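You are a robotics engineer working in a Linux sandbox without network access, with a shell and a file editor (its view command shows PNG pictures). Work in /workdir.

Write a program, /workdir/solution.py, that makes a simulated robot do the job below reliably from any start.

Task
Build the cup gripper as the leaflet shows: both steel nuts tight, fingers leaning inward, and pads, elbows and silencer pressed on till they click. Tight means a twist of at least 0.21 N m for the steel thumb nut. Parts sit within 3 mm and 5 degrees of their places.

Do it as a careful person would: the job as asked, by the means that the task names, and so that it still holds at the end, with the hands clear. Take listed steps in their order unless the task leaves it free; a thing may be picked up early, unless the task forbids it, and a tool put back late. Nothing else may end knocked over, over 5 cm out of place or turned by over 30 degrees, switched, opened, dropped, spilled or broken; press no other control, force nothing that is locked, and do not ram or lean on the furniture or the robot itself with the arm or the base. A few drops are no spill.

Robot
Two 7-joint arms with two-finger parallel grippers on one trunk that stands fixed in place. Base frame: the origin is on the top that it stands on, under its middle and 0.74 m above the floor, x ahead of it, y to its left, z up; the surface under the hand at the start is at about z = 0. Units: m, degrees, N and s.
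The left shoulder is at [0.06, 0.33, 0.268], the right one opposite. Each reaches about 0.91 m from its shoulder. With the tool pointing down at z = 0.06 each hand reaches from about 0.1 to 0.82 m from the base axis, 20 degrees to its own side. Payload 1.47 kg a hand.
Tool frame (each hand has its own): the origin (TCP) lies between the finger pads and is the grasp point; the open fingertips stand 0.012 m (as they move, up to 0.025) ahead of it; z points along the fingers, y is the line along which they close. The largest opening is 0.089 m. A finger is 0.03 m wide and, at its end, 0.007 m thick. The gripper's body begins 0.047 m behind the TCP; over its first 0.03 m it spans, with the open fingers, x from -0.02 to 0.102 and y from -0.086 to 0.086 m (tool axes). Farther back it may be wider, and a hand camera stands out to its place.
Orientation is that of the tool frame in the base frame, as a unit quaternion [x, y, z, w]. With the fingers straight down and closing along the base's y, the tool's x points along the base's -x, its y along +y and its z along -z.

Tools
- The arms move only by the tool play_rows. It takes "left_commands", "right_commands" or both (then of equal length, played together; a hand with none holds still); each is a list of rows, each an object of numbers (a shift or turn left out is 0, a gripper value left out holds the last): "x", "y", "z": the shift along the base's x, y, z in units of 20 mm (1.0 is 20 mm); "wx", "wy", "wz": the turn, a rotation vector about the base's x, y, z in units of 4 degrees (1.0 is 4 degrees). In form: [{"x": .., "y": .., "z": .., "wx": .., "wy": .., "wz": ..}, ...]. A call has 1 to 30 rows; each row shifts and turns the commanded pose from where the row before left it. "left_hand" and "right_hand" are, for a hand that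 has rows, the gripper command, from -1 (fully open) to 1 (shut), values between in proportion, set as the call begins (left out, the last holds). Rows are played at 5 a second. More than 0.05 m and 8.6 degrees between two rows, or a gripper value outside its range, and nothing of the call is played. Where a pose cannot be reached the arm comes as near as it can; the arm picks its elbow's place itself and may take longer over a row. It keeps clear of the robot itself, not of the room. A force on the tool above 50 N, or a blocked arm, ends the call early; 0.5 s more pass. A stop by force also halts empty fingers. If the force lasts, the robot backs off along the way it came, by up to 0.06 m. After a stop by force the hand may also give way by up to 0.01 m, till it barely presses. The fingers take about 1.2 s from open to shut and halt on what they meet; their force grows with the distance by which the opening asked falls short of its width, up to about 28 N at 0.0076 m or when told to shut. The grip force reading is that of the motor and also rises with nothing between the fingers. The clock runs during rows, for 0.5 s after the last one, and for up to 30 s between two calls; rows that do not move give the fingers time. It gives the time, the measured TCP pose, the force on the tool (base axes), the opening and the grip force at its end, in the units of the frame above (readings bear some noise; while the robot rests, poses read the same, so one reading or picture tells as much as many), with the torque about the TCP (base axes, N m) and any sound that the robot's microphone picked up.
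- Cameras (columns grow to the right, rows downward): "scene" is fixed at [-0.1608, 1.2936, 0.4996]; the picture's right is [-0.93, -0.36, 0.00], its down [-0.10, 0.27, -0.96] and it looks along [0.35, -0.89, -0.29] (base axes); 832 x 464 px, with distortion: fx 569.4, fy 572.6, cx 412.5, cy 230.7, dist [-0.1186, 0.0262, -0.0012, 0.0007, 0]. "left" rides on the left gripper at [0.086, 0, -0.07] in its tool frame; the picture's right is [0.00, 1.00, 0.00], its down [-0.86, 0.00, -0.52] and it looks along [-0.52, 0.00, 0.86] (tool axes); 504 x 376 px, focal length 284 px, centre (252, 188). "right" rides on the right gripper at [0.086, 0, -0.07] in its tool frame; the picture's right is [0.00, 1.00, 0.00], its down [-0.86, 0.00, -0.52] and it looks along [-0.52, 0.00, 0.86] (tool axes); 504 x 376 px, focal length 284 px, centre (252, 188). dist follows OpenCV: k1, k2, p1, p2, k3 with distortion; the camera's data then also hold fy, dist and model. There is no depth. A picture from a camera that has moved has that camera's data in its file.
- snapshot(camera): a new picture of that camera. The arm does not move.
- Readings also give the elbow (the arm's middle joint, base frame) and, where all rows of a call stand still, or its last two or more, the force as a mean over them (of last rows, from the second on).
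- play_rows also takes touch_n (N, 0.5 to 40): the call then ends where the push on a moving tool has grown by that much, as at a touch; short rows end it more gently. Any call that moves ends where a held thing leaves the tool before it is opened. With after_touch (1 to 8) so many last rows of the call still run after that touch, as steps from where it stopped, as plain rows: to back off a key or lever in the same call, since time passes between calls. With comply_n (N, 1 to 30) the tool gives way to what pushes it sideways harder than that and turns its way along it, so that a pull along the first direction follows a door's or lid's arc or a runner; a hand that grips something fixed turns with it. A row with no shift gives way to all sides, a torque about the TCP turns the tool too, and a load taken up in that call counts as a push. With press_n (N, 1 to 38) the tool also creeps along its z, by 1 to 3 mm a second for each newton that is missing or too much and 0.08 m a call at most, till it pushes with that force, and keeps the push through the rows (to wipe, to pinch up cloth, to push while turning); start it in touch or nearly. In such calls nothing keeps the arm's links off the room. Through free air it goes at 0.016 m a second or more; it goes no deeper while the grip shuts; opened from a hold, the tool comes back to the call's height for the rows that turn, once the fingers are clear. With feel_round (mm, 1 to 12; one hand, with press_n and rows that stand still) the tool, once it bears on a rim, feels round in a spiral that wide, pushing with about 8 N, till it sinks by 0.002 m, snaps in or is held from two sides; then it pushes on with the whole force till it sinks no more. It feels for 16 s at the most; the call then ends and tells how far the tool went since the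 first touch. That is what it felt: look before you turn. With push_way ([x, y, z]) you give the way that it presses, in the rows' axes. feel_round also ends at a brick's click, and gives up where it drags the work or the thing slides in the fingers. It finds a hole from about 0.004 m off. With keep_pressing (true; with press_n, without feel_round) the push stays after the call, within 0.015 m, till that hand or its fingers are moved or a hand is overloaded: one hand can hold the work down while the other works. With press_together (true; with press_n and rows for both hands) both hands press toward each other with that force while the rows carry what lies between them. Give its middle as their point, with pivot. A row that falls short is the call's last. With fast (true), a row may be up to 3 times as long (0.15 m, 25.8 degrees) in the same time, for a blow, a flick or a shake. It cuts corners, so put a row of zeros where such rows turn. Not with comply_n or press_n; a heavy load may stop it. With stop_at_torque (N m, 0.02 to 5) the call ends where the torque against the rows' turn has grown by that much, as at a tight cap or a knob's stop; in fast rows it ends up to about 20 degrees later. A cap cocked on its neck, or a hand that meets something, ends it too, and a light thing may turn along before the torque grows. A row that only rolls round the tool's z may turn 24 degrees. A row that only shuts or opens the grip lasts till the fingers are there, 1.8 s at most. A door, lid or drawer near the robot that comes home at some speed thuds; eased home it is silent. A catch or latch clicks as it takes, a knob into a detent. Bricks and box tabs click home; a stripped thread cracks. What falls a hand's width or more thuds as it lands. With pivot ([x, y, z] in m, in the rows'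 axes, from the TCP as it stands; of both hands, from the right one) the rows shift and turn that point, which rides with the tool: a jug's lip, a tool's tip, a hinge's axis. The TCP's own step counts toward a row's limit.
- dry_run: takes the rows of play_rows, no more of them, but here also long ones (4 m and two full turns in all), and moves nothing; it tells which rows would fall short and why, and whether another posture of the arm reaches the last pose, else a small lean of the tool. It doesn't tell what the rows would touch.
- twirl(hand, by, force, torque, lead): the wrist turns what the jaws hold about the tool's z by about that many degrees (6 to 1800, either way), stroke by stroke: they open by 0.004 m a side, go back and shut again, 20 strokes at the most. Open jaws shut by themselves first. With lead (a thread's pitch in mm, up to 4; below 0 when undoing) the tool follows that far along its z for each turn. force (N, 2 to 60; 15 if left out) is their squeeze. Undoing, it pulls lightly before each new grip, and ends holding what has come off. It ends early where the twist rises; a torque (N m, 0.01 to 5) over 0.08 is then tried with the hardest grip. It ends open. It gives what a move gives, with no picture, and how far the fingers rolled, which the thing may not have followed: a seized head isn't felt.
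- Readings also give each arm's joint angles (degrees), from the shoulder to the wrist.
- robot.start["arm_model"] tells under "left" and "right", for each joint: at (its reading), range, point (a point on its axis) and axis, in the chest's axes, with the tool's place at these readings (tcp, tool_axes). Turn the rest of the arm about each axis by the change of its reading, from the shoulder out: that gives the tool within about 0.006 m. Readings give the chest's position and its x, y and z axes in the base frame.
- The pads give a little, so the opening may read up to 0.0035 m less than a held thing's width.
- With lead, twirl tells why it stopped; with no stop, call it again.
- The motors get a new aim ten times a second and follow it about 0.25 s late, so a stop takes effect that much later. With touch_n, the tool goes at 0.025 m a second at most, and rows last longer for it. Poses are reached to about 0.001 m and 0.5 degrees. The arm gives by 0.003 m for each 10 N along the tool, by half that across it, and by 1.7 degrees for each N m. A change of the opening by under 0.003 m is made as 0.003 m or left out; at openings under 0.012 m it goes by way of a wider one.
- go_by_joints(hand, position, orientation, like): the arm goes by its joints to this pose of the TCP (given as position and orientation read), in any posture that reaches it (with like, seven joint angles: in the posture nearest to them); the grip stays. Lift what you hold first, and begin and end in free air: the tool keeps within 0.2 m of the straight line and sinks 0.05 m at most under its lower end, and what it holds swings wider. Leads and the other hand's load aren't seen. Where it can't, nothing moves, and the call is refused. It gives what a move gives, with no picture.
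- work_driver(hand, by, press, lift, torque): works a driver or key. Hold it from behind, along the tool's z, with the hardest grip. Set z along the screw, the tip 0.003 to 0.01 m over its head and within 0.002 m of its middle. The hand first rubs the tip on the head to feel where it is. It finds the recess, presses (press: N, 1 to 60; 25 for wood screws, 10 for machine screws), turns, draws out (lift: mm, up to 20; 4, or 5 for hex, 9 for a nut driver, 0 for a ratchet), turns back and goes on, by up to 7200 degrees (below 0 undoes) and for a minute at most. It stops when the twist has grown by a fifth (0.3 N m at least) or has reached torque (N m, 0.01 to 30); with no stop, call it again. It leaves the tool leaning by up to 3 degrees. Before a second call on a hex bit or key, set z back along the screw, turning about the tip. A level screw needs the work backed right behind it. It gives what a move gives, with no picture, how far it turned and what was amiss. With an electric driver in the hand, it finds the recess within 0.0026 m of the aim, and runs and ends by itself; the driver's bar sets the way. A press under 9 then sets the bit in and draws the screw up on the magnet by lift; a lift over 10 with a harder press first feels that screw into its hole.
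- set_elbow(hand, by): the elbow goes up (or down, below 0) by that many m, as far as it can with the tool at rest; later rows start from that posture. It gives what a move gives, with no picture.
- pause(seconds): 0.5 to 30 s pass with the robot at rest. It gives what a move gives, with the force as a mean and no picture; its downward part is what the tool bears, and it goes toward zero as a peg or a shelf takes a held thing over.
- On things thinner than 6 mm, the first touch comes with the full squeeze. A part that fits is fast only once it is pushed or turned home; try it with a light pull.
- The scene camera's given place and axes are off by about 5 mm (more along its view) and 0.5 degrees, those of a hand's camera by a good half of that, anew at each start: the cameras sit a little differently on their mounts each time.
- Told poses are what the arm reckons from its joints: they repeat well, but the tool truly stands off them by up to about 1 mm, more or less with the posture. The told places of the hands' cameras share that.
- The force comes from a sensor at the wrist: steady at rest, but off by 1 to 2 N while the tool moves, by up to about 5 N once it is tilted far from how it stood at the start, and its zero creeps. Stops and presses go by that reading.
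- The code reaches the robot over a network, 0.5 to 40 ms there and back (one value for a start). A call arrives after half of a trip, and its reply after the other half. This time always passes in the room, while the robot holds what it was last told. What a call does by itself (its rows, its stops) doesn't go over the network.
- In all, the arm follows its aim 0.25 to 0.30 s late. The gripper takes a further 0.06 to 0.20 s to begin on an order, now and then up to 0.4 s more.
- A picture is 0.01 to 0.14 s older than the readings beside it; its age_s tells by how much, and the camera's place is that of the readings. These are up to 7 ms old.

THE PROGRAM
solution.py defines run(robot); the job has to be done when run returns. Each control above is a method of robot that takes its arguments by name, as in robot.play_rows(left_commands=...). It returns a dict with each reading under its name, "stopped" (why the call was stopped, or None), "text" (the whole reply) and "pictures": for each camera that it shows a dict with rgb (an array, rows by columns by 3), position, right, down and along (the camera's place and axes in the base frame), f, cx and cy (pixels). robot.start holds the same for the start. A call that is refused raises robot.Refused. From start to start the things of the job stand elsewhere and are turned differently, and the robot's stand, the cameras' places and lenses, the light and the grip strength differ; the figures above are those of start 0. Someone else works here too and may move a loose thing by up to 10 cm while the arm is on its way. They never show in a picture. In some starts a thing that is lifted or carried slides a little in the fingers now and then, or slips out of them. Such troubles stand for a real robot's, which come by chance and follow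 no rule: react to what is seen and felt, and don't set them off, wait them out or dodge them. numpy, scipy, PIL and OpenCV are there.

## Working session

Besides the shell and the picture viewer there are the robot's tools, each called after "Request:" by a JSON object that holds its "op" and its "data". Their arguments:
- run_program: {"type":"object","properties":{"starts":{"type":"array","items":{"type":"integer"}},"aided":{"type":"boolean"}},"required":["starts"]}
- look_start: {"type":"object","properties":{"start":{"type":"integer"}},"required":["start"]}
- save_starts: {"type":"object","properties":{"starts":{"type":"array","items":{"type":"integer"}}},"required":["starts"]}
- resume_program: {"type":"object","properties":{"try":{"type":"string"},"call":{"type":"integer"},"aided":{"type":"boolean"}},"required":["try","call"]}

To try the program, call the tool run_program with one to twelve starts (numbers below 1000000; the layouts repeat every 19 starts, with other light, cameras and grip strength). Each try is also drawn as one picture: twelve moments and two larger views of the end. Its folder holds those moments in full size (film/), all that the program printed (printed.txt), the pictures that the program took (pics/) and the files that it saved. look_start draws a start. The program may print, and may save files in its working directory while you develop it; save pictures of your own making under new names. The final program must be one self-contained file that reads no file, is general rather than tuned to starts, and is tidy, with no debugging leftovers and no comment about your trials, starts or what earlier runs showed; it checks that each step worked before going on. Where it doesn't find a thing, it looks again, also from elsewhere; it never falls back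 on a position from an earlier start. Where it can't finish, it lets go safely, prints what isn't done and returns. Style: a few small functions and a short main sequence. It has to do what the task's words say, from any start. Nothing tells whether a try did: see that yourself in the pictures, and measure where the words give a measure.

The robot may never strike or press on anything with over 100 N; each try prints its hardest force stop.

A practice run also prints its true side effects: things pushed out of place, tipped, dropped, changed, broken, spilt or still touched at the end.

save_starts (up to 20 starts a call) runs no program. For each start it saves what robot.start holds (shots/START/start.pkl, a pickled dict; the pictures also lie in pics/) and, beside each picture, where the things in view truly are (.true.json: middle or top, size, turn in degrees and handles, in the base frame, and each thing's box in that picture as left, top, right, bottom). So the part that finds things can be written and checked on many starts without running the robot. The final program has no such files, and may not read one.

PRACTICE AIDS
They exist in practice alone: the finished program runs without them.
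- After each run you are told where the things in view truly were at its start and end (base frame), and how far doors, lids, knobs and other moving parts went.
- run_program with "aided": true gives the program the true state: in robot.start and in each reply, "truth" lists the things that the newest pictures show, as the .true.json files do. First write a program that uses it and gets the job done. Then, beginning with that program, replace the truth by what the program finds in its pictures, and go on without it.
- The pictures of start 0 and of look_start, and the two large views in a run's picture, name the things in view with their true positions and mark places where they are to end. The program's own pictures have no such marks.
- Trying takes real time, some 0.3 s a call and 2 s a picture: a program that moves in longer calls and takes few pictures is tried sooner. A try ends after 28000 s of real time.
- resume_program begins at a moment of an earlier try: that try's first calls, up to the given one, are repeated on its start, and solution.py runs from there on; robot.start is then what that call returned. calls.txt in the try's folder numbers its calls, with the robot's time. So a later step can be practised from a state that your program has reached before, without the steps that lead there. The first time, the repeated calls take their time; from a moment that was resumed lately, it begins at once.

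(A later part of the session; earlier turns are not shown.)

Request:
{"op": "run_program", "data": {"starts": [20,22,23,24,25,26,27,28,29], "aided": true}}

```text
start 20: the program ran to its end; ended at 69 s after 44 calls; force stops 0; side effects: none; picture: runs/009_start20/film.png
truly, at the start (base frame, m): wedge piston middle [0.149, 0.175, 0.024], turned 129.0 degrees; sliding jaw middle [0.218, 0.325, 0.021], turned 68.0 degrees; cup finger middle [0.436, -0.086, 0.038], turned 178.0 degrees; sliding jaw middle [0.246, -0.097, 0.021], turned -54.0 degrees; cup finger middle [0.301, -0.275, 0.038], turned -4.0 degrees; guide cover middle [0.399, 0.071, 0.006], turned 79.0 degrees; finger pad middle [0.199, -0.202, 0.013], turned 102.0 degrees; steel thumb nut middle [0.132, 0.063, 0.011], turned -178.0 degrees; air elbow middle [0.295, 0.288, 0.007], turned -176.0 degrees; steel thumb nut middle [0.353, -0.164, 0.011], turned 55.0 degrees; air elbow middle [0.418, 0.307, 0.007], turned -87.0 degrees; air silencer middle [0.366, 0.335, 0.01], turned -43.0 degrees; gripper leaflet middle [0.586, 0.154, 0.133], turned -87.0 degrees; gripper housing middle [0.288, 0.135, 0.032], turned -90.0 degrees; cavity half middle [0.342, 0.536, 0.044], turned -90.0 degrees; cavity half middle [0.437, 0.536, 0.044], turned -90.0 degrees
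truly, at the end (base frame, m): wedge piston middle [0.149, 0.175, 0.024], turned 129.0 degrees; sliding jaw middle [0.218, 0.325, 0.021], turned 68.0 degrees; cup finger middle [0.436, -0.086, 0.038], turned 178.0 degrees; sliding jaw middle [0.246, -0.097, 0.021], turned -54.0 degrees; cup finger middle [0.301, -0.275, 0.038], turned -4.0 degrees; guide cover middle [0.399, 0.071, 0.006], turned 79.0 degrees; finger pad middle [0.199, -0.202, 0.013], turned 102.0 degrees; finger pad middle [0.086, 0.05, 0.013], turned -64.0 degrees; steel thumb nut middle [0.132, 0.063, 0.011], turned -178.0 degrees; air elbow middle [0.295, 0.288, 0.007], turned -176.0 degrees; steel thumb nut middle [0.353, -0.164, 0.011], turned 55.0 degrees; air elbow middle [0.418, 0.307, 0.007], turned -87.0 degrees; air silencer middle [0.366, 0.335, 0.01], turned -43.0 degrees; cavity half middle [0.342, 0.612, 0.044], turned 90.0 degrees; cavity half middle [0.342, 0.536, 0.044], turned -90.0 degrees; sprue bush middle [0.252, 0.625, 0.015], turned -90.0 degrees

start 22: the program ran to its end; ended at 69 s after 44 calls; force stops 0; side effects: none; picture: runs/009_start22/film.png
truly, at the start (base frame, m): wedge piston middle [0.274, 0.233, 0.024], turned 55.0 degrees; sliding jaw middle [0.152, -0.221, 0.021], turned 142.0 degrees; cup finger middle [0.272, -0.173, 0.038], turned -81.0 degrees; sliding jaw middle [0.263, -0.278, 0.021], turned 62.0 degrees; cup finger middle [0.411, -0.276, 0.038], turned -118.0 degrees; guide cover middle [0.384, 0.021, 0.006], turned 97.0 degrees; finger pad middle [0.164, -0.117, 0.013], turned -85.0 degrees; finger pad middle [0.157, -0.04, 0.013], turned -145.0 degrees; steel thumb nut middle [0.398, -0.173, 0.011], turned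 113.0 degrees; air elbow middle [0.163, 0.226, 0.007], turned -72.0 degrees; steel thumb nut middle [0.168, -0.342, 0.011], turned -105.0 degrees; air elbow middle [0.155, 0.113, 0.007], turned -35.0 degrees; air silencer middle [0.39, 0.258, 0.01], turned 51.0 degrees; gripper leaflet middle [0.563, -0.131, 0.133], turned -88.0 degrees; gripper housing middle [0.238, 0.035, 0.032], turned -90.0 degrees; cavity half middle [0.292, 0.437, 0.044], turned -90.0 degrees
truly, at the end (base frame, m): wedge piston middle [0.274, 0.233, 0.024], turned 55.0 degrees; sliding jaw middle [0.152, -0.221, 0.021], turned 142.0 degrees; cup finger middle [0.272, -0.173, 0.038], turned -81.0 degrees; sliding jaw middle [0.263, -0.278, 0.021], turned 62.0 degrees; cup finger middle [0.411, -0.276, 0.038], turned -118.0 degrees; guide cover middle [0.384, 0.021, 0.006], turned 97.0 degrees; finger pad middle [0.164, -0.117, 0.013], turned -85.0 degrees; finger pad middle [0.157, -0.04, 0.013], turned -145.0 degrees; steel thumb nut middle [0.398, -0.173, 0.011], turned 113.0 degrees; air elbow middle [0.163, 0.226, 0.007], turned -72.0 degrees; steel thumb nut middle [0.168, -0.342, 0.011], turned -105.0 degrees; air elbow middle [0.155, 0.113, 0.007], turned -35.0 degrees; air silencer middle [0.39, 0.258, 0.01], turned 51.0 degrees; core pin middle [0.357, 0.675, 0.072], turned -90.0 degrees; guide bush middle [0.357, 0.625, 0.05], turned -90.0 degrees; core pin middle [0.357, 0.725, 0.072], turned -90.0 degrees

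start 23: the program ran to its end; ended at 66 s after 43 calls; force stops 0; side effects: none; picture: runs/009_start23/film.png
truly, at the start (base frame, m): wedge piston middle [0.171, 0.15, 0.024], turned -78.0 degrees; sliding jaw middle [0.267, 0.039, 0.021], turned -5.0 degrees; cup finger middle [0.379, -0.029, 0.038], turned -157.0 degrees; cup finger middle [0.344, 0.036, 0.038], turned -175.0 degrees; guide cover middle [0.437, 0.128, 0.006], turned -95.0 degrees; finger pad middle [0.221, -0.142, 0.013], turned -94.0 degrees; steel thumb nut middle [0.299, -0.118, 0.011], turned 108.0 degrees; air elbow middle [0.362, 0.272, 0.007], turned 78.0 degrees; steel thumb nut middle [0.44, -0.158, 0.011], turned 22.0 degrees; air elbow middle [0.481, 0.378, 0.007], turned -153.0 degrees; air silencer middle [0.179, 0.334, 0.01], turned 30.0 degrees; gripper leaflet middle [0.624, 0.15, 0.133], turned -90.0 degrees; cavity half middle [0.342, 0.586, 0.044], turned -90.0 degrees; cavity half middle [0.437, 0.586, 0.044], turned -90.0 degrees; cavity half middle [0.342, 0.662, 0.044], turned 90.0 degrees; cavity half middle [0.437, 0.662, 0.044], turned 90.0 degrees
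truly, at the end (base frame, m): wedge piston middle [0.171, 0.15, 0.024], turned -78.0 degrees; sliding jaw middle [0.267, 0.039, 0.021], turned -5.0 degrees; cup finger middle [0.379, -0.029, 0.038], turned -157.0 degrees; sliding jaw middle [0.131, -0.053, 0.021], turned 67.0 degrees; cup finger middle [0.344, 0.036, 0.038], turned -175.0 degrees; guide cover middle [0.437, 0.128, 0.006], turned -95.0 degrees; finger pad middle [0.221, -0.142, 0.013], turned -94.0 degrees; finger pad middle [0.055, 0.153, 0.013], turned 156.0 degrees; steel thumb nut middle [0.299, -0.118, 0.011], turned 108.0 degrees; air elbow middle [0.362, 0.272, 0.007], turned 78.0 degrees; steel thumb nut middle [0.44, -0.158, 0.011], turned 22.0 degrees; air elbow middle [0.481, 0.378, 0.007], turned -153.0 degrees; air silencer middle [0.179, 0.334, 0.01], turned 30.0 degrees; cavity half middle [0.342, 0.586, 0.044], turned -90.0 degrees; cavity half middle [0.342, 0.662, 0.044], turned 90.0 degrees; cavity half middle [0.437, 0.586, 0.044], turned -90.0 degrees

start 24: the program ran to its end; ended at 66 s after 43 calls; force stops 0; side effects: none; picture: runs/009_start24/film.png
truly, at the start (base frame, m): wedge piston middle [0.254, 0.405, 0.024], turned -176.0 degrees; sliding jaw middle [0.268, -0.069, 0.021], turned 158.0 degrees; cup finger middle [0.169, 0.137, 0.038], turned 82.0 degrees; sliding jaw middle [0.381, 0.051, 0.021], turned -95.0 degrees; cup finger middle [0.1, 0.099, 0.038], turned 29.0 degrees; guide cover middle [0.454, 0.042, 0.006], turned 87.0 degrees; finger pad middle [0.26, -0.228, 0.013], turned -103.0 degrees; finger pad middle [0.333, -0.13, 0.013], turned 123.0 degrees; steel thumb nut middle [0.105, -0.085, 0.011], turned 144.0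 degrees; air elbow middle [0.226, 0.331, 0.007], turned 106.0 degrees; steel thumb nut middle [0.142, -0.199, 0.011], turned -176.0 degrees; air elbow middle [0.27, 0.257, 0.007], turned 72.0 degrees; air silencer middle [0.307, 0.345, 0.01], turned 110.0 degrees; cavity half middle [0.342, 0.487, 0.044], turned -90.0 degrees; cavity half middle [0.437, 0.487, 0.044], turned -90.0 degrees; cavity half middle [0.342, 0.562, 0.044], turned 90.0 degrees
truly, at the end (base frame, m): wedge piston middle [0.254, 0.405, 0.024], turned -176.0 degrees; sliding jaw middle [0.268, -0.069, 0.021], turned 158.0 degrees; cup finger middle [0.169, 0.137, 0.038], turned 82.0 degrees; sliding jaw middle [0.381, 0.051, 0.021], turned -95.0 degrees; cup finger middle [0.1, 0.099, 0.038], turned 29.0 degrees; guide cover middle [0.454, 0.042, 0.006], turned 87.0 degrees; finger pad middle [0.26, -0.228, 0.013], turned -103.0 degrees; finger pad middle [0.333, -0.13, 0.013], turned 123.0 degrees; steel thumb nut middle [0.105, -0.085, 0.011], turned 144.0 degrees; air elbow middle [0.226, 0.331, 0.007], turned 106.0 degrees; steel thumb nut middle [0.142, -0.199, 0.011], turned -176.0 degrees; air elbow middle [0.27, 0.257, 0.007], turned 72.0 degrees; air silencer middle [0.307, 0.345, 0.01], turned 110.0 degrees; cavity half middle [0.342, 0.562, 0.044], turned 90.0 degrees; guide bush middle [0.407, 0.675, 0.05], turned -90.0 degrees; core pin middle [0.407, 0.725, 0.072], turned -90.0 degrees

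start 25: the program ran to its end; ended at 68 s after 43 calls; force stops 0; side effects: none; picture: runs/009_start25/film.png
truly, at the start (base frame, m): wedge piston middle [0.244, 0.386, 0.024], turned 170.0 degrees; sliding jaw middle [0.177, -0.116, 0.021], turned -91.0 degrees; cup finger middle [0.123, -0.032, 0.038], turned 176.0 degrees; sliding jaw middle [0.234, -0.236, 0.021], turned 4.0 degrees; cup finger middle [0.081, -0.105, 0.038], turned -142.0 degrees; guide cover middle [0.371, 0.082, 0.006], turned 76.0 degrees; finger pad middle [0.426, -0.064, 0.013], turned -24.0 degrees; finger pad middle [0.369, -0.221, 0.013], turned -57.0 degrees; steel thumb nut middle [0.354, -0.118, 0.011], turned -79.0 degrees; air elbow middle [0.296, 0.269, 0.007], turned 151.0 degrees; steel thumb nut middle [0.249, -0.122, 0.011], turned -113.0 degrees; air elbow middle [0.229, 0.23, 0.007], turned -107.0 degrees; air silencer middle [0.091, 0.181, 0.01], turned -85.0 degrees; gripper leaflet middle [0.57, 0.124, 0.133], turned -87.0 degrees; cavity half middle [0.387, 0.486, 0.044], turned -90.0 degrees; cavity half middle [0.387, 0.562, 0.044], turned 90.0 degrees
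truly, at the end (base frame, m): wedge piston middle [0.244, 0.386, 0.024], turned 170.0 degrees; sliding jaw middle [0.177, -0.116, 0.021], turned -91.0 degrees; cup finger middle [0.123, -0.032, 0.038], turned 176.0 degrees; sliding jaw middle [0.234, -0.236, 0.021], turned 4.0 degrees; cup finger middle [0.081, -0.105, 0.038], turned -142.0 degrees; guide cover middle [0.371, 0.082, 0.006], turned 76.0 degrees; finger pad middle [0.426, -0.064, 0.013], turned -24.0 degrees; finger pad middle [0.369, -0.221, 0.013], turned -57.0 degrees; steel thumb nut middle [0.354, -0.118, 0.011], turned -79.0 degrees; air elbow middle [0.296, 0.269, 0.007], turned 151.0 degrees; steel thumb nut middle [0.249, -0.122, 0.011], turned -113.0 degrees; air elbow middle [0.229, 0.23, 0.007], turned -107.0 degrees; air silencer middle [0.091, 0.181, 0.01], turned -85.0 degrees; cavity half middle [0.292, 0.562, 0.044], turned 90.0 degrees; guide bush middle [0.357, 0.675, 0.05], turned -90.0 degrees; core pin middle [0.357, 0.725, 0.072], turned -90.0 degrees

start 26: the program ran to its end; ended at 67 s after 44 calls; force stops 0; side effects: none; picture: runs/009_start26/film.png
truly, at the start (base frame, m): wedge piston middle [0.255, 0.111, 0.024], turned -114.0 degrees; sliding jaw middle [0.156, -0.166, 0.021], turned 43.0 degrees; cup finger middle [0.337, -0.364, 0.038], turned 2.0 degrees; sliding jaw middle [0.179, -0.29, 0.021], turned 2.0 degrees; cup finger middle [0.277, -0.32, 0.038], turned -17.0 degrees; guide cover middle [0.426, -0.151, 0.006], turned -89.0 degrees; finger pad middle [0.246, -0.266, 0.013], turned -80.0 degrees; finger pad middle [0.226, -0.432, 0.013], turned -5.0 degrees; steel thumb nut middle [0.442, -0.418, 0.011], turned 92.0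 degrees; air elbow middle [0.406, 0.094, 0.007], turned -168.0 degrees; steel thumb nut middle [0.306, -0.457, 0.011], turned 52.0 degrees; air elbow middle [0.193, -0.014, 0.007], turned -161.0 degrees; gripper leaflet middle [0.614, -0.143, 0.133], turned -87.0 degrees; gripper housing middle [0.288, -0.115, 0.032], turned -90.0 degrees; cavity half middle [0.342, 0.287, 0.044], turned -90.0 degrees; cavity half middle [0.437, 0.287, 0.044], turned -90.0 degrees
truly, at the end (base frame, m): wedge piston middle [0.255, 0.111, 0.024], turned -114.0 degrees; sliding jaw middle [0.156, -0.166, 0.021], turned 43.0 degrees; cup finger middle [0.337, -0.364, 0.038], turned 2.0 degrees; sliding jaw middle [0.179, -0.29, 0.021], turned 2.0 degrees; cup finger middle [0.277, -0.32, 0.038], turned -17.0 degrees; guide cover middle [0.426, -0.151, 0.006], turned -89.0 degrees; finger pad middle [0.246, -0.266, 0.013], turned -80.0 degrees; finger pad middle [0.226, -0.432, 0.013], turned -5.0 degrees; steel thumb nut middle [0.442, -0.418, 0.011], turned 92.0 degrees; air elbow middle [0.406, 0.094, 0.007], turned -168.0 degrees; steel thumb nut middle [0.306, -0.457, 0.011], turned 52.0 degrees; air elbow middle [0.193, -0.014, 0.007], turned -161.0 degrees; core pin middle [0.407, 0.575, 0.072], turned -90.0 degrees; core pin middle [0.407, 0.525, 0.072], turned -90.0 degrees; mould base middle [0.282, 0.55, 0.082], turned -90.0 degrees; guide bush middle [0.407, 0.475, 0.05], turned -90.0 degrees

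start 27: the program ran to its end; ended at 66 s after 43 calls; force stops 0; side effects: none; picture: runs/009_start27/film.png
truly, at the start (base frame, m): wedge piston middle [0.3, 0.289, 0.024], turned 124.0 degrees; sliding jaw middle [0.37, -0.145, 0.021], turned 9.0 degrees; cup finger middle [0.293, -0.263, 0.038], turned -10.0 degrees; sliding jaw middle [0.215, -0.288, 0.021], turned 114.0 degrees; cup finger middle [0.167, -0.053, 0.038], turned 77.0 degrees; guide cover middle [0.354, 0.106, 0.006], turned -84.0 degrees; finger pad middle [0.257, -0.192, 0.013], turned 77.0 degrees; finger pad middle [0.304, -0.054, 0.013], turned -160.0 degrees; steel thumb nut middle [0.074, -0.101, 0.011], turned -53.0 degrees; air elbow middle [0.355, 0.292, 0.007], turned 53.0 degrees; steel thumb nut middle [0.231, -0.063, 0.011], turned -57.0 degrees; air elbow middle [0.442, 0.275, 0.007], turned 103.0 degrees; air silencer middle [0.343, 0.368, 0.01], turned 121.0 degrees; gripper leaflet middle [0.563, 0.024, 0.133], turned -91.0 degrees; cavity half middle [0.387, 0.536, 0.044], turned -90.0 degrees; cavity half middle [0.387, 0.612, 0.044], turned 90.0 degrees
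truly, at the end (base frame, m): wedge piston middle [0.3, 0.289, 0.024], turned 124.0 degrees; sliding jaw middle [0.37, -0.145, 0.021], turned 9.0 degrees; cup finger middle [0.293, -0.263, 0.038], turned -10.0 degrees; sliding jaw middle [0.215, -0.288, 0.021], turned 114.0 degrees; cup finger middle [0.167, -0.053, 0.038], turned 77.0 degrees; guide cover middle [0.354, 0.106, 0.006], turned -84.0 degrees; finger pad middle [0.257, -0.192, 0.013], turned 77.0 degrees; finger pad middle [0.304, -0.054, 0.013], turned -160.0 degrees; steel thumb nut middle [0.074, -0.101, 0.011], turned -53.0 degrees; air elbow middle [0.355, 0.292, 0.007], turned 53.0 degrees; steel thumb nut middle [0.231, -0.063, 0.011], turned -57.0 degrees; air elbow middle [0.442, 0.275, 0.007], turned 103.0 degrees; air silencer middle [0.343, 0.368, 0.01], turned 121.0 degrees; cavity half middle [0.292, 0.612, 0.044], turned 90.0 degrees; cavity half middle [0.292, 0.536, 0.044], turned -90.0 degrees; cavity half middle [0.387, 0.612, 0.044], turned 90.0 degrees

start 28: the program ran to its end; ended at 68 s after 44 calls; force stops 0; side effects: none; picture: runs/009_start28/film.png
truly, at the start (base frame, m): wedge piston middle [0.471, 0.205, 0.024], turned -70.0 degrees; sliding jaw middle [0.262, -0.19, 0.021], turned -97.0 degrees; cup finger middle [0.383, -0.102, 0.038], turned -78.0 degrees; sliding jaw middle [0.369, -0.249, 0.021], turned -47.0 degrees; cup finger middle [0.176, -0.252, 0.038], turned -45.0 degrees; guide cover middle [0.348, 0.084, 0.006], turned 98.0 degrees; finger pad middle [0.485, -0.345, 0.013], turned -132.0 degrees; finger pad middle [0.227, -0.327, 0.013], turned 113.0 degrees; steel thumb nut middle [0.381, -0.402, 0.011], turned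 61.0 degrees; air elbow middle [0.202, -0.168, 0.007], turned 60.0 degrees; steel thumb nut middle [0.106, -0.171, 0.011], turned -126.0 degrees; air elbow middle [0.147, -0.011, 0.007], turned 107.0 degrees; air silencer middle [0.323, 0.303, 0.01], turned 12.0 degrees; gripper leaflet middle [0.565, -0.091, 0.133], turned -87.0 degrees; cavity half middle [0.387, 0.437, 0.044], turned -90.0 degrees; gripper housing middle [0.238, 0.035, 0.032], turned -90.0 degrees
truly, at the end (base frame, m): wedge piston middle [0.471, 0.205, 0.024], turned -70.0 degrees; sliding jaw middle [0.262, -0.19, 0.021], turned -97.0 degrees; cup finger middle [0.383, -0.102, 0.038], turned -78.0 degrees; sliding jaw middle [0.369, -0.249, 0.021], turned -47.0 degrees; cup finger middle [0.176, -0.252, 0.038], turned -45.0 degrees; guide cover middle [0.348, 0.084, 0.006], turned 98.0 degrees; finger pad middle [0.485, -0.345, 0.013], turned -132.0 degrees; finger pad middle [0.227, -0.327, 0.013], turned 113.0 degrees; steel thumb nut middle [0.381, -0.402, 0.011], turned 61.0 degrees; air elbow middle [0.202, -0.168, 0.007], turned 60.0 degrees; steel thumb nut middle [0.106, -0.171, 0.011], turned -126.0 degrees; air elbow middle [0.147, -0.011, 0.007], turned 107.0 degrees; air silencer middle [0.323, 0.303, 0.01], turned 12.0 degrees; core pin middle [0.357, 0.675, 0.072], turned -90.0 degrees; guide bush middle [0.357, 0.625, 0.05], turned -90.0 degrees; core pin middle [0.357, 0.725, 0.072], turned -90.0 degrees

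start 29: the program ran to its end; ended at 68 s after 44 calls; force stops 0; side effects: none; picture: runs/009_start29/film.png
truly, at the start (base frame, m): wedge piston middle [0.366, 0.156, 0.024], turned 62.0 degrees; sliding jaw middle [0.195, -0.176, 0.021], turned 155.0 degrees; cup finger middle [0.215, -0.406, 0.038], turned -124.0 degrees; sliding jaw middle [0.467, -0.391, 0.021], turned 31.0 degrees; cup finger middle [0.122, -0.237, 0.038], turned -66.0 degrees; guide cover middle [0.348, -0.001, 0.006], turned -89.0 degrees; finger pad middle [0.153, -0.109, 0.013], turned 52.0 degrees; finger pad middle [0.416, -0.117, 0.013], turned -173.0 degrees; steel thumb nut middle [0.368, -0.178, 0.011], turned 28.0 degrees; air elbow middle [0.252, 0.146, 0.007], turned 121.0 degrees; steel thumb nut middle [0.329, -0.354, 0.011], turned 113.0 degrees; air elbow middle [0.184, 0.19, 0.007], turned -169.0 degrees; air silencer middle [0.108, 0.016, 0.01], turned -122.0 degrees; gripper leaflet middle [0.565, -0.022, 0.133], turned -90.0 degrees; gripper housing middle [0.238, -0.015, 0.032], turned -90.0 degrees; cavity half middle [0.387, 0.387, 0.044], turned -90.0 degrees
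truly, at the end (base frame, m): wedge piston middle [0.366, 0.156, 0.024], turned 62.0 degrees; sliding jaw middle [0.195, -0.176, 0.021], turned 155.0 degrees; cup finger middle [0.215, -0.406, 0.038], turned -124.0 degrees; sliding jaw middle [0.467, -0.391, 0.021], turned 31.0 degrees; cup finger middle [0.122, -0.237, 0.038], turned -66.0 degrees; guide cover middle [0.348, -0.001, 0.006], turned -89.0 degrees; finger pad middle [0.153, -0.109, 0.013], turned 52.0 degrees; finger pad middle [0.416, -0.117, 0.013], turned -173.0 degrees; steel thumb nut middle [0.368, -0.178, 0.011], turned 28.0 degrees; air elbow middle [0.252, 0.146, 0.007], turned 121.0 degrees; steel thumb nut middle [0.329, -0.354, 0.011], turned 113.0 degrees; air elbow middle [0.184, 0.19, 0.007], turned -169.0 degrees; air silencer middle [0.108, 0.016, 0.01], turned -122.0 degrees; core pin middle [0.357, 0.625, 0.072], turned -90.0 degrees; core pin middle [0.357, 0.675, 0.072], turned -90.0 degrees; guide bush middle [0.357, 0.575, 0.05], turned -90.0 degrees
```

Request:
{"op": "run_program", "data": {"starts": [30,31,32,33,34,35,36,37], "aided": true}}

```text
start 30: the program ran to its end; ended at 67 s after 43 calls; force stops 0; side effects: none; picture: runs/010_start30/film.png
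truly, at the start (base frame, m): wedge piston middle [0.397, 0.245, 0.024], turned 24.0 degrees; sliding jaw middle [0.031, -0.205, 0.021], turned -50.0 degrees; cup finger middle [0.253, -0.261, 0.038], turned -91.0 degrees; sliding jaw middle [0.138, -0.006, 0.021], turned -136.0 degrees; cup finger middle [0.1, 0.079, 0.038], turned -57.0 degrees; guide cover middle [0.343, 0.011, 0.006], turned 94.0 degrees; finger pad middle [0.295, -0.215, 0.013], turned -117.0 degrees; finger pad middle [0.238, -0.12, 0.013], turned 97.0 degrees; steel thumb nut middle [0.347, -0.225, 0.011], turned 30.0 degrees; air elbow middle [0.24, 0.234, 0.007], turned 67.0 degrees; steel thumb nut middle [0.425, -0.025, 0.011], turned 23.0 degrees; air elbow middle [0.448, 0.311, 0.007], turned -39.0 degrees; air silencer middle [0.316, 0.227, 0.01], turned 4.0 degrees; gripper leaflet middle [0.57, -0.019, 0.133], turned -92.0 degrees; cavity half middle [0.387, 0.437, 0.044], turned -90.0 degrees; cavity half middle [0.387, 0.512, 0.044], turned 90.0 degrees
truly, at the end (base frame, m): wedge piston middle [0.397, 0.245, 0.024], turned 24.0 degrees; sliding jaw middle [0.031, -0.205, 0.021], turned -50.0 degrees; cup finger middle [0.253, -0.261, 0.038], turned -91.0 degrees; sliding jaw middle [0.138, -0.006, 0.021], turned -136.0 degrees; cup finger middle [0.1, 0.079, 0.038], turned -57.0 degrees; guide cover middle [0.343, 0.011, 0.006], turned 94.0 degrees; finger pad middle [0.295, -0.215, 0.013], turned -117.0 degrees; finger pad middle [0.238, -0.12, 0.013], turned 97.0 degrees; steel thumb nut middle [0.347, -0.225, 0.011], turned 30.0 degrees; air elbow middle [0.24, 0.234, 0.007], turned 67.0 degrees; steel thumb nut middle [0.425, -0.025, 0.011], turned 23.0 degrees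; air elbow middle [0.448, 0.311, 0.007], turned -39.0 degrees; air silencer middle [0.316, 0.227, 0.01], turned 4.0 degrees; core pin middle [0.357, 0.675, 0.072], turned -90.0 degrees; guide bush middle [0.357, 0.625, 0.05], turned -90.0 degrees; core pin middle [0.357, 0.725, 0.072], turned -90.0 degrees

start 31: the program ran to its end; ended at 67 s after 44 calls; force stops 0; side effects: none; picture: runs/010_start31/film.png
truly, at the start (base frame, m): wedge piston middle [0.428, 0.289, 0.024], turned 176.0 degrees; sliding jaw middle [0.14, -0.077, 0.021], turned 54.0 degrees; cup finger middle [0.372, 0.111, 0.038], turned -153.0 degrees; sliding jaw middle [0.274, -0.227, 0.021], turned 14.0 degrees; cup finger middle [0.187, -0.227, 0.038], turned 87.0 degrees; guide cover middle [0.387, -0.145, 0.006], turned -87.0 degrees; finger pad middle [0.573, -0.355, 0.013], turned -98.0 degrees; finger pad middle [0.297, -0.441, 0.013], turned -135.0 degrees; steel thumb nut middle [0.362, -0.34, 0.011], turned 20.0 degrees; air elbow middle [0.133, 0.017, 0.007], turned -130.0 degrees; steel thumb nut middle [0.47, -0.089, 0.011], turned 49.0 degrees; air elbow middle [0.412, 0.022, 0.007], turned 49.0 degrees; air silencer middle [0.125, 0.161, 0.01], turned 29.0 degrees; cavity half middle [0.437, 0.387, 0.044], turned -90.0 degrees; gripper leaflet middle [0.611, -0.054, 0.133], turned -90.0 degrees; cavity half middle [0.342, 0.387, 0.044], turned -90.0 degrees
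truly, at the end (base frame, m): wedge piston middle [0.428, 0.289, 0.024], turned 176.0 degrees; sliding jaw middle [0.14, -0.077, 0.021], turned 54.0 degrees; cup finger middle [0.372, 0.111, 0.038], turned -153.0 degrees; sliding jaw middle [0.274, -0.227, 0.021], turned 14.0 degrees; cup finger middle [0.187, -0.227, 0.038], turned 87.0 degrees; guide cover middle [0.387, -0.145, 0.006], turned -87.0 degrees; finger pad middle [0.573, -0.355, 0.013], turned -98.0 degrees; finger pad middle [0.297, -0.441, 0.013], turned -135.0 degrees; steel thumb nut middle [0.362, -0.34, 0.011], turned 20.0 degrees; air elbow middle [0.133, 0.017, 0.007], turned -130.0 degrees; steel thumb nut middle [0.47, -0.089, 0.011], turned 49.0 degrees; air elbow middle [0.412, 0.022, 0.007], turned 49.0 degrees; air silencer middle [0.125, 0.161, 0.01], turned 29.0 degrees; core pin middle [0.407, 0.625, 0.072], turned -90.0 degrees; core pin middle [0.407, 0.675, 0.072], turned -90.0 degrees; guide bush middle [0.407, 0.575, 0.05], turned -90.0 degrees

start 32: the program ran to its end; ended at 69 s after 44 calls; force stops 0; side effects: none; picture: runs/010_start32/film.png
truly, at the start (base frame, m): wedge piston middle [0.294, 0.277, 0.024], turned -112.0 degrees; sliding jaw middle [0.069, -0.197, 0.021], turned 151.0 degrees; cup finger middle [0.086, -0.031, 0.038], turned -154.0 degrees; sliding jaw middle [0.216, -0.303, 0.021], turned 118.0 degrees; cup finger middle [0.31, -0.458, 0.038], turned -113.0 degrees; guide cover middle [0.359, 0.084, 0.006], turned -91.0 degrees; finger pad middle [0.298, -0.314, 0.013], turned -79.0 degrees; finger pad middle [0.443, -0.287, 0.013], turned 24.0 degrees; steel thumb nut middle [0.321, -0.228, 0.011], turned 101.0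 degrees; air elbow middle [0.076, 0.052, 0.007], turned 22.0 degrees; steel thumb nut middle [0.372, -0.344, 0.011], turned 54.0 degrees; air elbow middle [0.25, 0.206, 0.007], turned -92.0 degrees; air silencer middle [0.204, 0.262, 0.01], turned -12.0 degrees; gripper leaflet middle [0.526, -0.032, 0.133], turned -95.0 degrees; cavity half middle [0.387, 0.387, 0.044], turned -90.0 degrees; cavity half middle [0.292, 0.387, 0.044], turned -90.0 degrees
truly, at the end (base frame, m): wedge piston middle [0.294, 0.277, 0.024], turned -112.0 degrees; sliding jaw middle [0.069, -0.197, 0.021], turned 151.0 degrees; cup finger middle [0.086, -0.031, 0.038], turned -154.0 degrees; sliding jaw middle [0.216, -0.303, 0.021], turned 118.0 degrees; cup finger middle [0.31, -0.458, 0.038], turned -113.0 degrees; guide cover middle [0.359, 0.084, 0.006], turned -91.0 degrees; finger pad middle [0.298, -0.314, 0.013], turned -79.0 degrees; finger pad middle [0.443, -0.287, 0.013], turned 24.0 degrees; steel thumb nut middle [0.321, -0.228, 0.011], turned 101.0 degrees; air elbow middle [0.076, 0.052, 0.007], turned 22.0 degrees; steel thumb nut middle [0.372, -0.344, 0.011], turned 54.0 degrees; air elbow middle [0.25, 0.206, 0.007], turned -92.0 degrees; air silencer middle [0.204, 0.262, 0.01], turned -12.0 degrees; core pin middle [0.357, 0.625, 0.072], turned -90.0 degrees; core pin middle [0.357, 0.675, 0.072], turned -90.0 degrees; guide bush middle [0.357, 0.575, 0.05], turned -90.0 degrees

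start 33: the program ran to its end; ended at 69 s after 44 calls; force stops 0; side effects: none; picture: runs/010_start33/film.png
truly, at the start (base frame, m): wedge piston middle [0.184, -0.036, 0.024], turned -117.0 degrees; sliding jaw middle [0.302, 0.037, 0.021], turned -170.0 degrees; cup finger middle [0.464, -0.5, 0.038], turned -46.0 degrees; sliding jaw middle [0.456, -0.159, 0.021], turned 31.0 degrees; cup finger middle [0.326, -0.363, 0.038], turned -53.0 degrees; guide cover middle [0.426, 0.075, 0.006], turned -107.0 degrees; finger pad middle [0.374, -0.165, 0.013], turned -134.0 degrees; finger pad middle [0.465, -0.407, 0.013], turned 166.0 degrees; steel thumb nut middle [0.464, -0.256, 0.011], turned 106.0 degrees; air elbow middle [0.331, 0.096, 0.007], turned -120.0 degrees; steel thumb nut middle [0.182, -0.176, 0.011], turned 37.0 degrees; air elbow middle [0.174, 0.062, 0.007], turned 137.0 degrees; air silencer middle [0.142, 0.173, 0.01], turned 94.0 degrees; gripper leaflet middle [0.621, -0.194, 0.133], turned -91.0 degrees; gripper housing middle [0.288, -0.115, 0.032], turned -90.0 degrees; cavity half middle [0.342, 0.287, 0.044], turned -90.0 degrees
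truly, at the end (base frame, m): wedge piston middle [0.184, -0.036, 0.024], turned -117.0 degrees; sliding jaw middle [0.302, 0.037, 0.021], turned -170.0 degrees; cup finger middle [0.464, -0.5, 0.038], turned -46.0 degrees; sliding jaw middle [0.456, -0.159, 0.021], turned 31.0 degrees; cup finger middle [0.326, -0.363, 0.038], turned -53.0 degrees; guide cover middle [0.426, 0.075, 0.006], turned -107.0 degrees; finger pad middle [0.374, -0.165, 0.013], turned -134.0 degrees; finger pad middle [0.465, -0.407, 0.013], turned 166.0 degrees; steel thumb nut middle [0.464, -0.256, 0.011], turned 106.0 degrees; air elbow middle [0.331, 0.096, 0.007], turned -120.0 degrees; steel thumb nut middle [0.182, -0.176, 0.011], turned 37.0 degrees; air elbow middle [0.174, 0.062, 0.007], turned 137.0 degrees; air silencer middle [0.142, 0.173, 0.01], turned 94.0 degrees; core pin middle [0.407, 0.575, 0.072], turned -90.0 degrees; core pin middle [0.407, 0.525, 0.072], turned -90.0 degrees; mould base middle [0.282, 0.55, 0.082], turned -90.0 degrees

start 34: the program ran to its end; ended at 69 s after 44 calls; force stops 0; side effects: none; picture: runs/010_start34/film.png
truly, at the start (base frame, m): wedge piston middle [0.374, 0.3, 0.024], turned 42.0 degrees; sliding jaw middle [0.349, -0.366, 0.021], turned 55.0 degrees; cup finger middle [0.488, -0.229, 0.038], turned -3.0 degrees; sliding jaw middle [0.17, -0.161, 0.021], turned -57.0 degrees; cup finger middle [0.556, -0.288, 0.038], turned -135.0 degrees; guide cover middle [0.441, 0.01, 0.006], turned -85.0 degrees; finger pad middle [0.359, -0.303, 0.013], turned 168.0 degrees; finger pad middle [0.413, -0.187, 0.013], turned -40.0 degrees; steel thumb nut middle [0.027, -0.132, 0.011], turned -93.0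 degrees; air elbow middle [0.28, 0.225, 0.007], turned 7.0 degrees; steel thumb nut middle [0.193, -0.251, 0.011], turned 84.0 degrees; air elbow middle [0.371, 0.017, 0.007], turned -106.0 degrees; air silencer middle [0.362, 0.197, 0.01], turned -2.0 degrees; gripper leaflet middle [0.608, 0.066, 0.133], turned -85.0 degrees; cavity half middle [0.342, 0.437, 0.044], turned -90.0 degrees; cavity half middle [0.437, 0.437, 0.044], turned -90.0 degrees
truly, at the end (base frame, m): wedge piston middle [0.374, 0.3, 0.024], turned 42.0 degrees; sliding jaw middle [0.349, -0.366, 0.021], turned 55.0 degrees; cup finger middle [0.488, -0.229, 0.038], turned -3.0 degrees; sliding jaw middle [0.17, -0.161, 0.021], turned -57.0 degrees; cup finger middle [0.556, -0.288, 0.038], turned -135.0 degrees; guide cover middle [0.441, 0.01, 0.006], turned -85.0 degrees; finger pad middle [0.359, -0.303, 0.013], turned 168.0 degrees; finger pad middle [0.413, -0.187, 0.013], turned -40.0 degrees; steel thumb nut middle [0.027, -0.132, 0.011], turned -93.0 degrees; air elbow middle [0.28, 0.225, 0.007], turned 7.0 degrees; steel thumb nut middle [0.193, -0.251, 0.011], turned 84.0 degrees; air elbow middle [0.371, 0.017, 0.007], turned -106.0 degrees; air silencer middle [0.362, 0.197, 0.01], turned -2.0 degrees; core pin middle [0.407, 0.675, 0.072], turned -90.0 degrees; guide bush middle [0.407, 0.625, 0.05], turned -90.0 degrees; cavity half middle [0.342, 0.512, 0.044], turned 90.0 degrees

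start 35: the program ran to its end; ended at 66 s after 44 calls; force stops 0; side effects: none; picture: runs/010_start35/film.png
truly, at the start (base frame, m): wedge piston middle [0.187, 0.278, 0.024], turned 151.0 degrees; sliding jaw middle [0.106, 0.067, 0.021], turned -69.0 degrees; cup finger middle [0.341, -0.059, 0.038], turned -133.0 degrees; sliding jaw middle [0.103, -0.046, 0.021], turned -4.0 degrees; cup finger middle [0.253, -0.308, 0.038], turned -108.0 degrees; guide cover middle [0.392, 0.118, 0.006], turned -98.0 degrees; finger pad middle [0.337, -0.28, 0.013], turned 125.0 degrees; finger pad middle [0.555, -0.299, 0.013], turned -178.0 degrees; steel thumb nut middle [0.157, -0.208, 0.011], turned 176.0 degrees; air elbow middle [0.301, 0.287, 0.007], turned 162.0 degrees; steel thumb nut middle [0.226, -0.412, 0.011], turned 6.0 degrees; air elbow middle [0.153, 0.159, 0.007], turned 107.0 degrees; air silencer middle [0.084, 0.216, 0.01], turned 67.0 degrees; gripper leaflet middle [0.565, 0.035, 0.133], turned -90.0 degrees; cavity half middle [0.387, 0.437, 0.044], turned -90.0 degrees; cavity half middle [0.292, 0.437, 0.044], turned -90.0 degrees
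truly, at the end (base frame, m): wedge piston middle [0.187, 0.278, 0.024], turned 151.0 degrees; sliding jaw middle [0.106, 0.067, 0.021], turned -69.0 degrees; cup finger middle [0.341, -0.059, 0.038], turned -133.0 degrees; sliding jaw middle [0.103, -0.046, 0.021], turned -4.0 degrees; cup finger middle [0.253, -0.308, 0.038], turned -108.0 degrees; guide cover middle [0.392, 0.118, 0.006], turned -98.0 degrees; finger pad middle [0.337, -0.28, 0.013], turned 125.0 degrees; finger pad middle [0.555, -0.299, 0.013], turned -178.0 degrees; steel thumb nut middle [0.157, -0.208, 0.011], turned 176.0 degrees; air elbow middle [0.301, 0.287, 0.007], turned 162.0 degrees; steel thumb nut middle [0.226, -0.412, 0.011], turned 6.0 degrees; air elbow middle [0.153, 0.159, 0.007], turned 107.0 degrees; air silencer middle [0.084, 0.216, 0.01], turned 67.0 degrees; core pin middle [0.357, 0.675, 0.072], turned -90.0 degrees; guide bush middle [0.357, 0.625, 0.05], turned -90.0 degrees; core pin middle [0.357, 0.725, 0.072], turned -90.0 degrees

start 36: the program ran to its end; ended at 68 s after 44 calls; force stops 0; side effects: none; picture: runs/010_start36/film.png
truly, at the start (base frame, m): wedge piston middle [0.247, 0.136, 0.024], turned 133.0 degrees; sliding jaw middle [0.19, -0.284, 0.021], turned 177.0 degrees; cup finger middle [0.14, -0.074, 0.038], turned 117.0 degrees; sliding jaw middle [0.492, -0.385, 0.021], turned 37.0 degrees; cup finger middle [0.516, -0.304, 0.038], turned 78.0 degrees; guide cover middle [0.397, -0.069, 0.006], turned -82.0 degrees; finger pad middle [0.386, -0.3, 0.013], turned -32.0 degrees; finger pad middle [0.121, -0.411, 0.013], turned 126.0 degrees; steel thumb nut middle [0.311, -0.28, 0.011], turned 52.0 degrees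; air elbow middle [0.168, 0.112, 0.007], turned 54.0 degrees; steel thumb nut middle [0.297, -0.199, 0.011], turned 23.0 degrees; air silencer middle [0.4, 0.249, 0.01], turned 142.0 degrees; gripper leaflet middle [0.613, 0.01, 0.133], turned -88.0 degrees; gripper housing middle [0.288, -0.015, 0.032], turned -90.0 degrees; cavity half middle [0.437, 0.387, 0.044], turned -90.0 degrees; cavity half middle [0.342, 0.387, 0.044], turned -90.0 degrees
truly, at the end (base frame, m): wedge piston middle [0.247, 0.136, 0.024], turned 133.0 degrees; sliding jaw middle [0.19, -0.284, 0.021], turned 177.0 degrees; cup finger middle [0.14, -0.074, 0.038], turned 117.0 degrees; sliding jaw middle [0.492, -0.385, 0.021], turned 37.0 degrees; cup finger middle [0.516, -0.304, 0.038], turned 78.0 degrees; guide cover middle [0.397, -0.069, 0.006], turned -82.0 degrees; finger pad middle [0.386, -0.3, 0.013], turned -32.0 degrees; finger pad middle [0.121, -0.411, 0.013], turned 126.0 degrees; steel thumb nut middle [0.311, -0.28, 0.011], turned 52.0 degrees; air elbow middle [0.168, 0.112, 0.007], turned 54.0 degrees; steel thumb nut middle [0.297, -0.199, 0.011], turned 23.0 degrees; air elbow middle [0.104, 0.044, 0.007], turned 166.0 degrees; air silencer middle [0.4, 0.249, 0.01], turned 142.0 degrees; core pin middle [0.407, 0.625, 0.072], turned -90.0 degrees; core pin middle [0.407, 0.675, 0.072], turned -90.0 degrees; guide bush middle [0.407, 0.575, 0.05], turned -90.0 degrees

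start 37: the program ran to its end; ended at 68 s after 44 calls; force stops 0; side effects: none; picture: runs/010_start37/film.png
truly, at the start (base frame, m): wedge piston middle [0.309, 0.317, 0.024], turned 97.0 degrees; sliding jaw middle [0.215, -0.284, 0.021], turned -60.0 degrees; cup finger middle [0.297, -0.375, 0.038], turned 40.0 degrees; sliding jaw middle [0.237, -0.143, 0.021], turned -43.0 degrees; cup finger middle [0.38, -0.193, 0.038], turned 32.0 degrees; guide cover middle [0.407, 0.0, 0.006], turned -83.0 degrees; finger pad middle [0.285, -0.219, 0.013], turned 111.0 degrees; finger pad middle [0.342, -0.267, 0.013], turned 166.0 degrees; steel thumb nut middle [0.158, -0.117, 0.011], turned 7.0 degrees; steel thumb nut middle [0.449, -0.228, 0.011], turned -54.0 degrees; air elbow middle [0.165, 0.111, 0.007], turned 128.0 degrees; air silencer middle [0.41, 0.158, 0.01], turned 57.0 degrees; gripper leaflet middle [0.586, 0.096, 0.133], turned -87.0 degrees; gripper housing middle [0.288, 0.035, 0.032], turned -90.0 degrees; cavity half middle [0.437, 0.436, 0.044], turned -90.0 degrees; cavity half middle [0.342, 0.436, 0.044], turned -90.0 degrees
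truly, at the end (base frame, m): wedge piston middle [0.309, 0.317, 0.024], turned 97.0 degrees; sliding jaw middle [0.215, -0.284, 0.021], turned -60.0 degrees; cup finger middle [0.297, -0.375, 0.038], turned 40.0 degrees; sliding jaw middle [0.237, -0.143, 0.021], turned -43.0 degrees; cup finger middle [0.38, -0.193, 0.038], turned 32.0 degrees; guide cover middle [0.407, 0.0, 0.006], turned -83.0 degrees; finger pad middle [0.285, -0.219, 0.013], turned 111.0 degrees; finger pad middle [0.342, -0.267, 0.013], turned 166.0 degrees; steel thumb nut middle [0.158, -0.117, 0.011], turned 7.0 degrees; air elbow middle [0.128, 0.056, 0.007], turned 12.0 degrees; steel thumb nut middle [0.449, -0.228, 0.011], turned -54.0 degrees; air elbow middle [0.165, 0.111, 0.007], turned 128.0 degrees; air silencer middle [0.41, 0.158, 0.01], turned 57.0 degrees; core pin middle [0.407, 0.675, 0.072], turned -90.0 degrees; guide bush middle [0.407, 0.625, 0.05], turned -90.0 degrees; cavity half middle [0.342, 0.512, 0.044], turned 90.0 degrees
```

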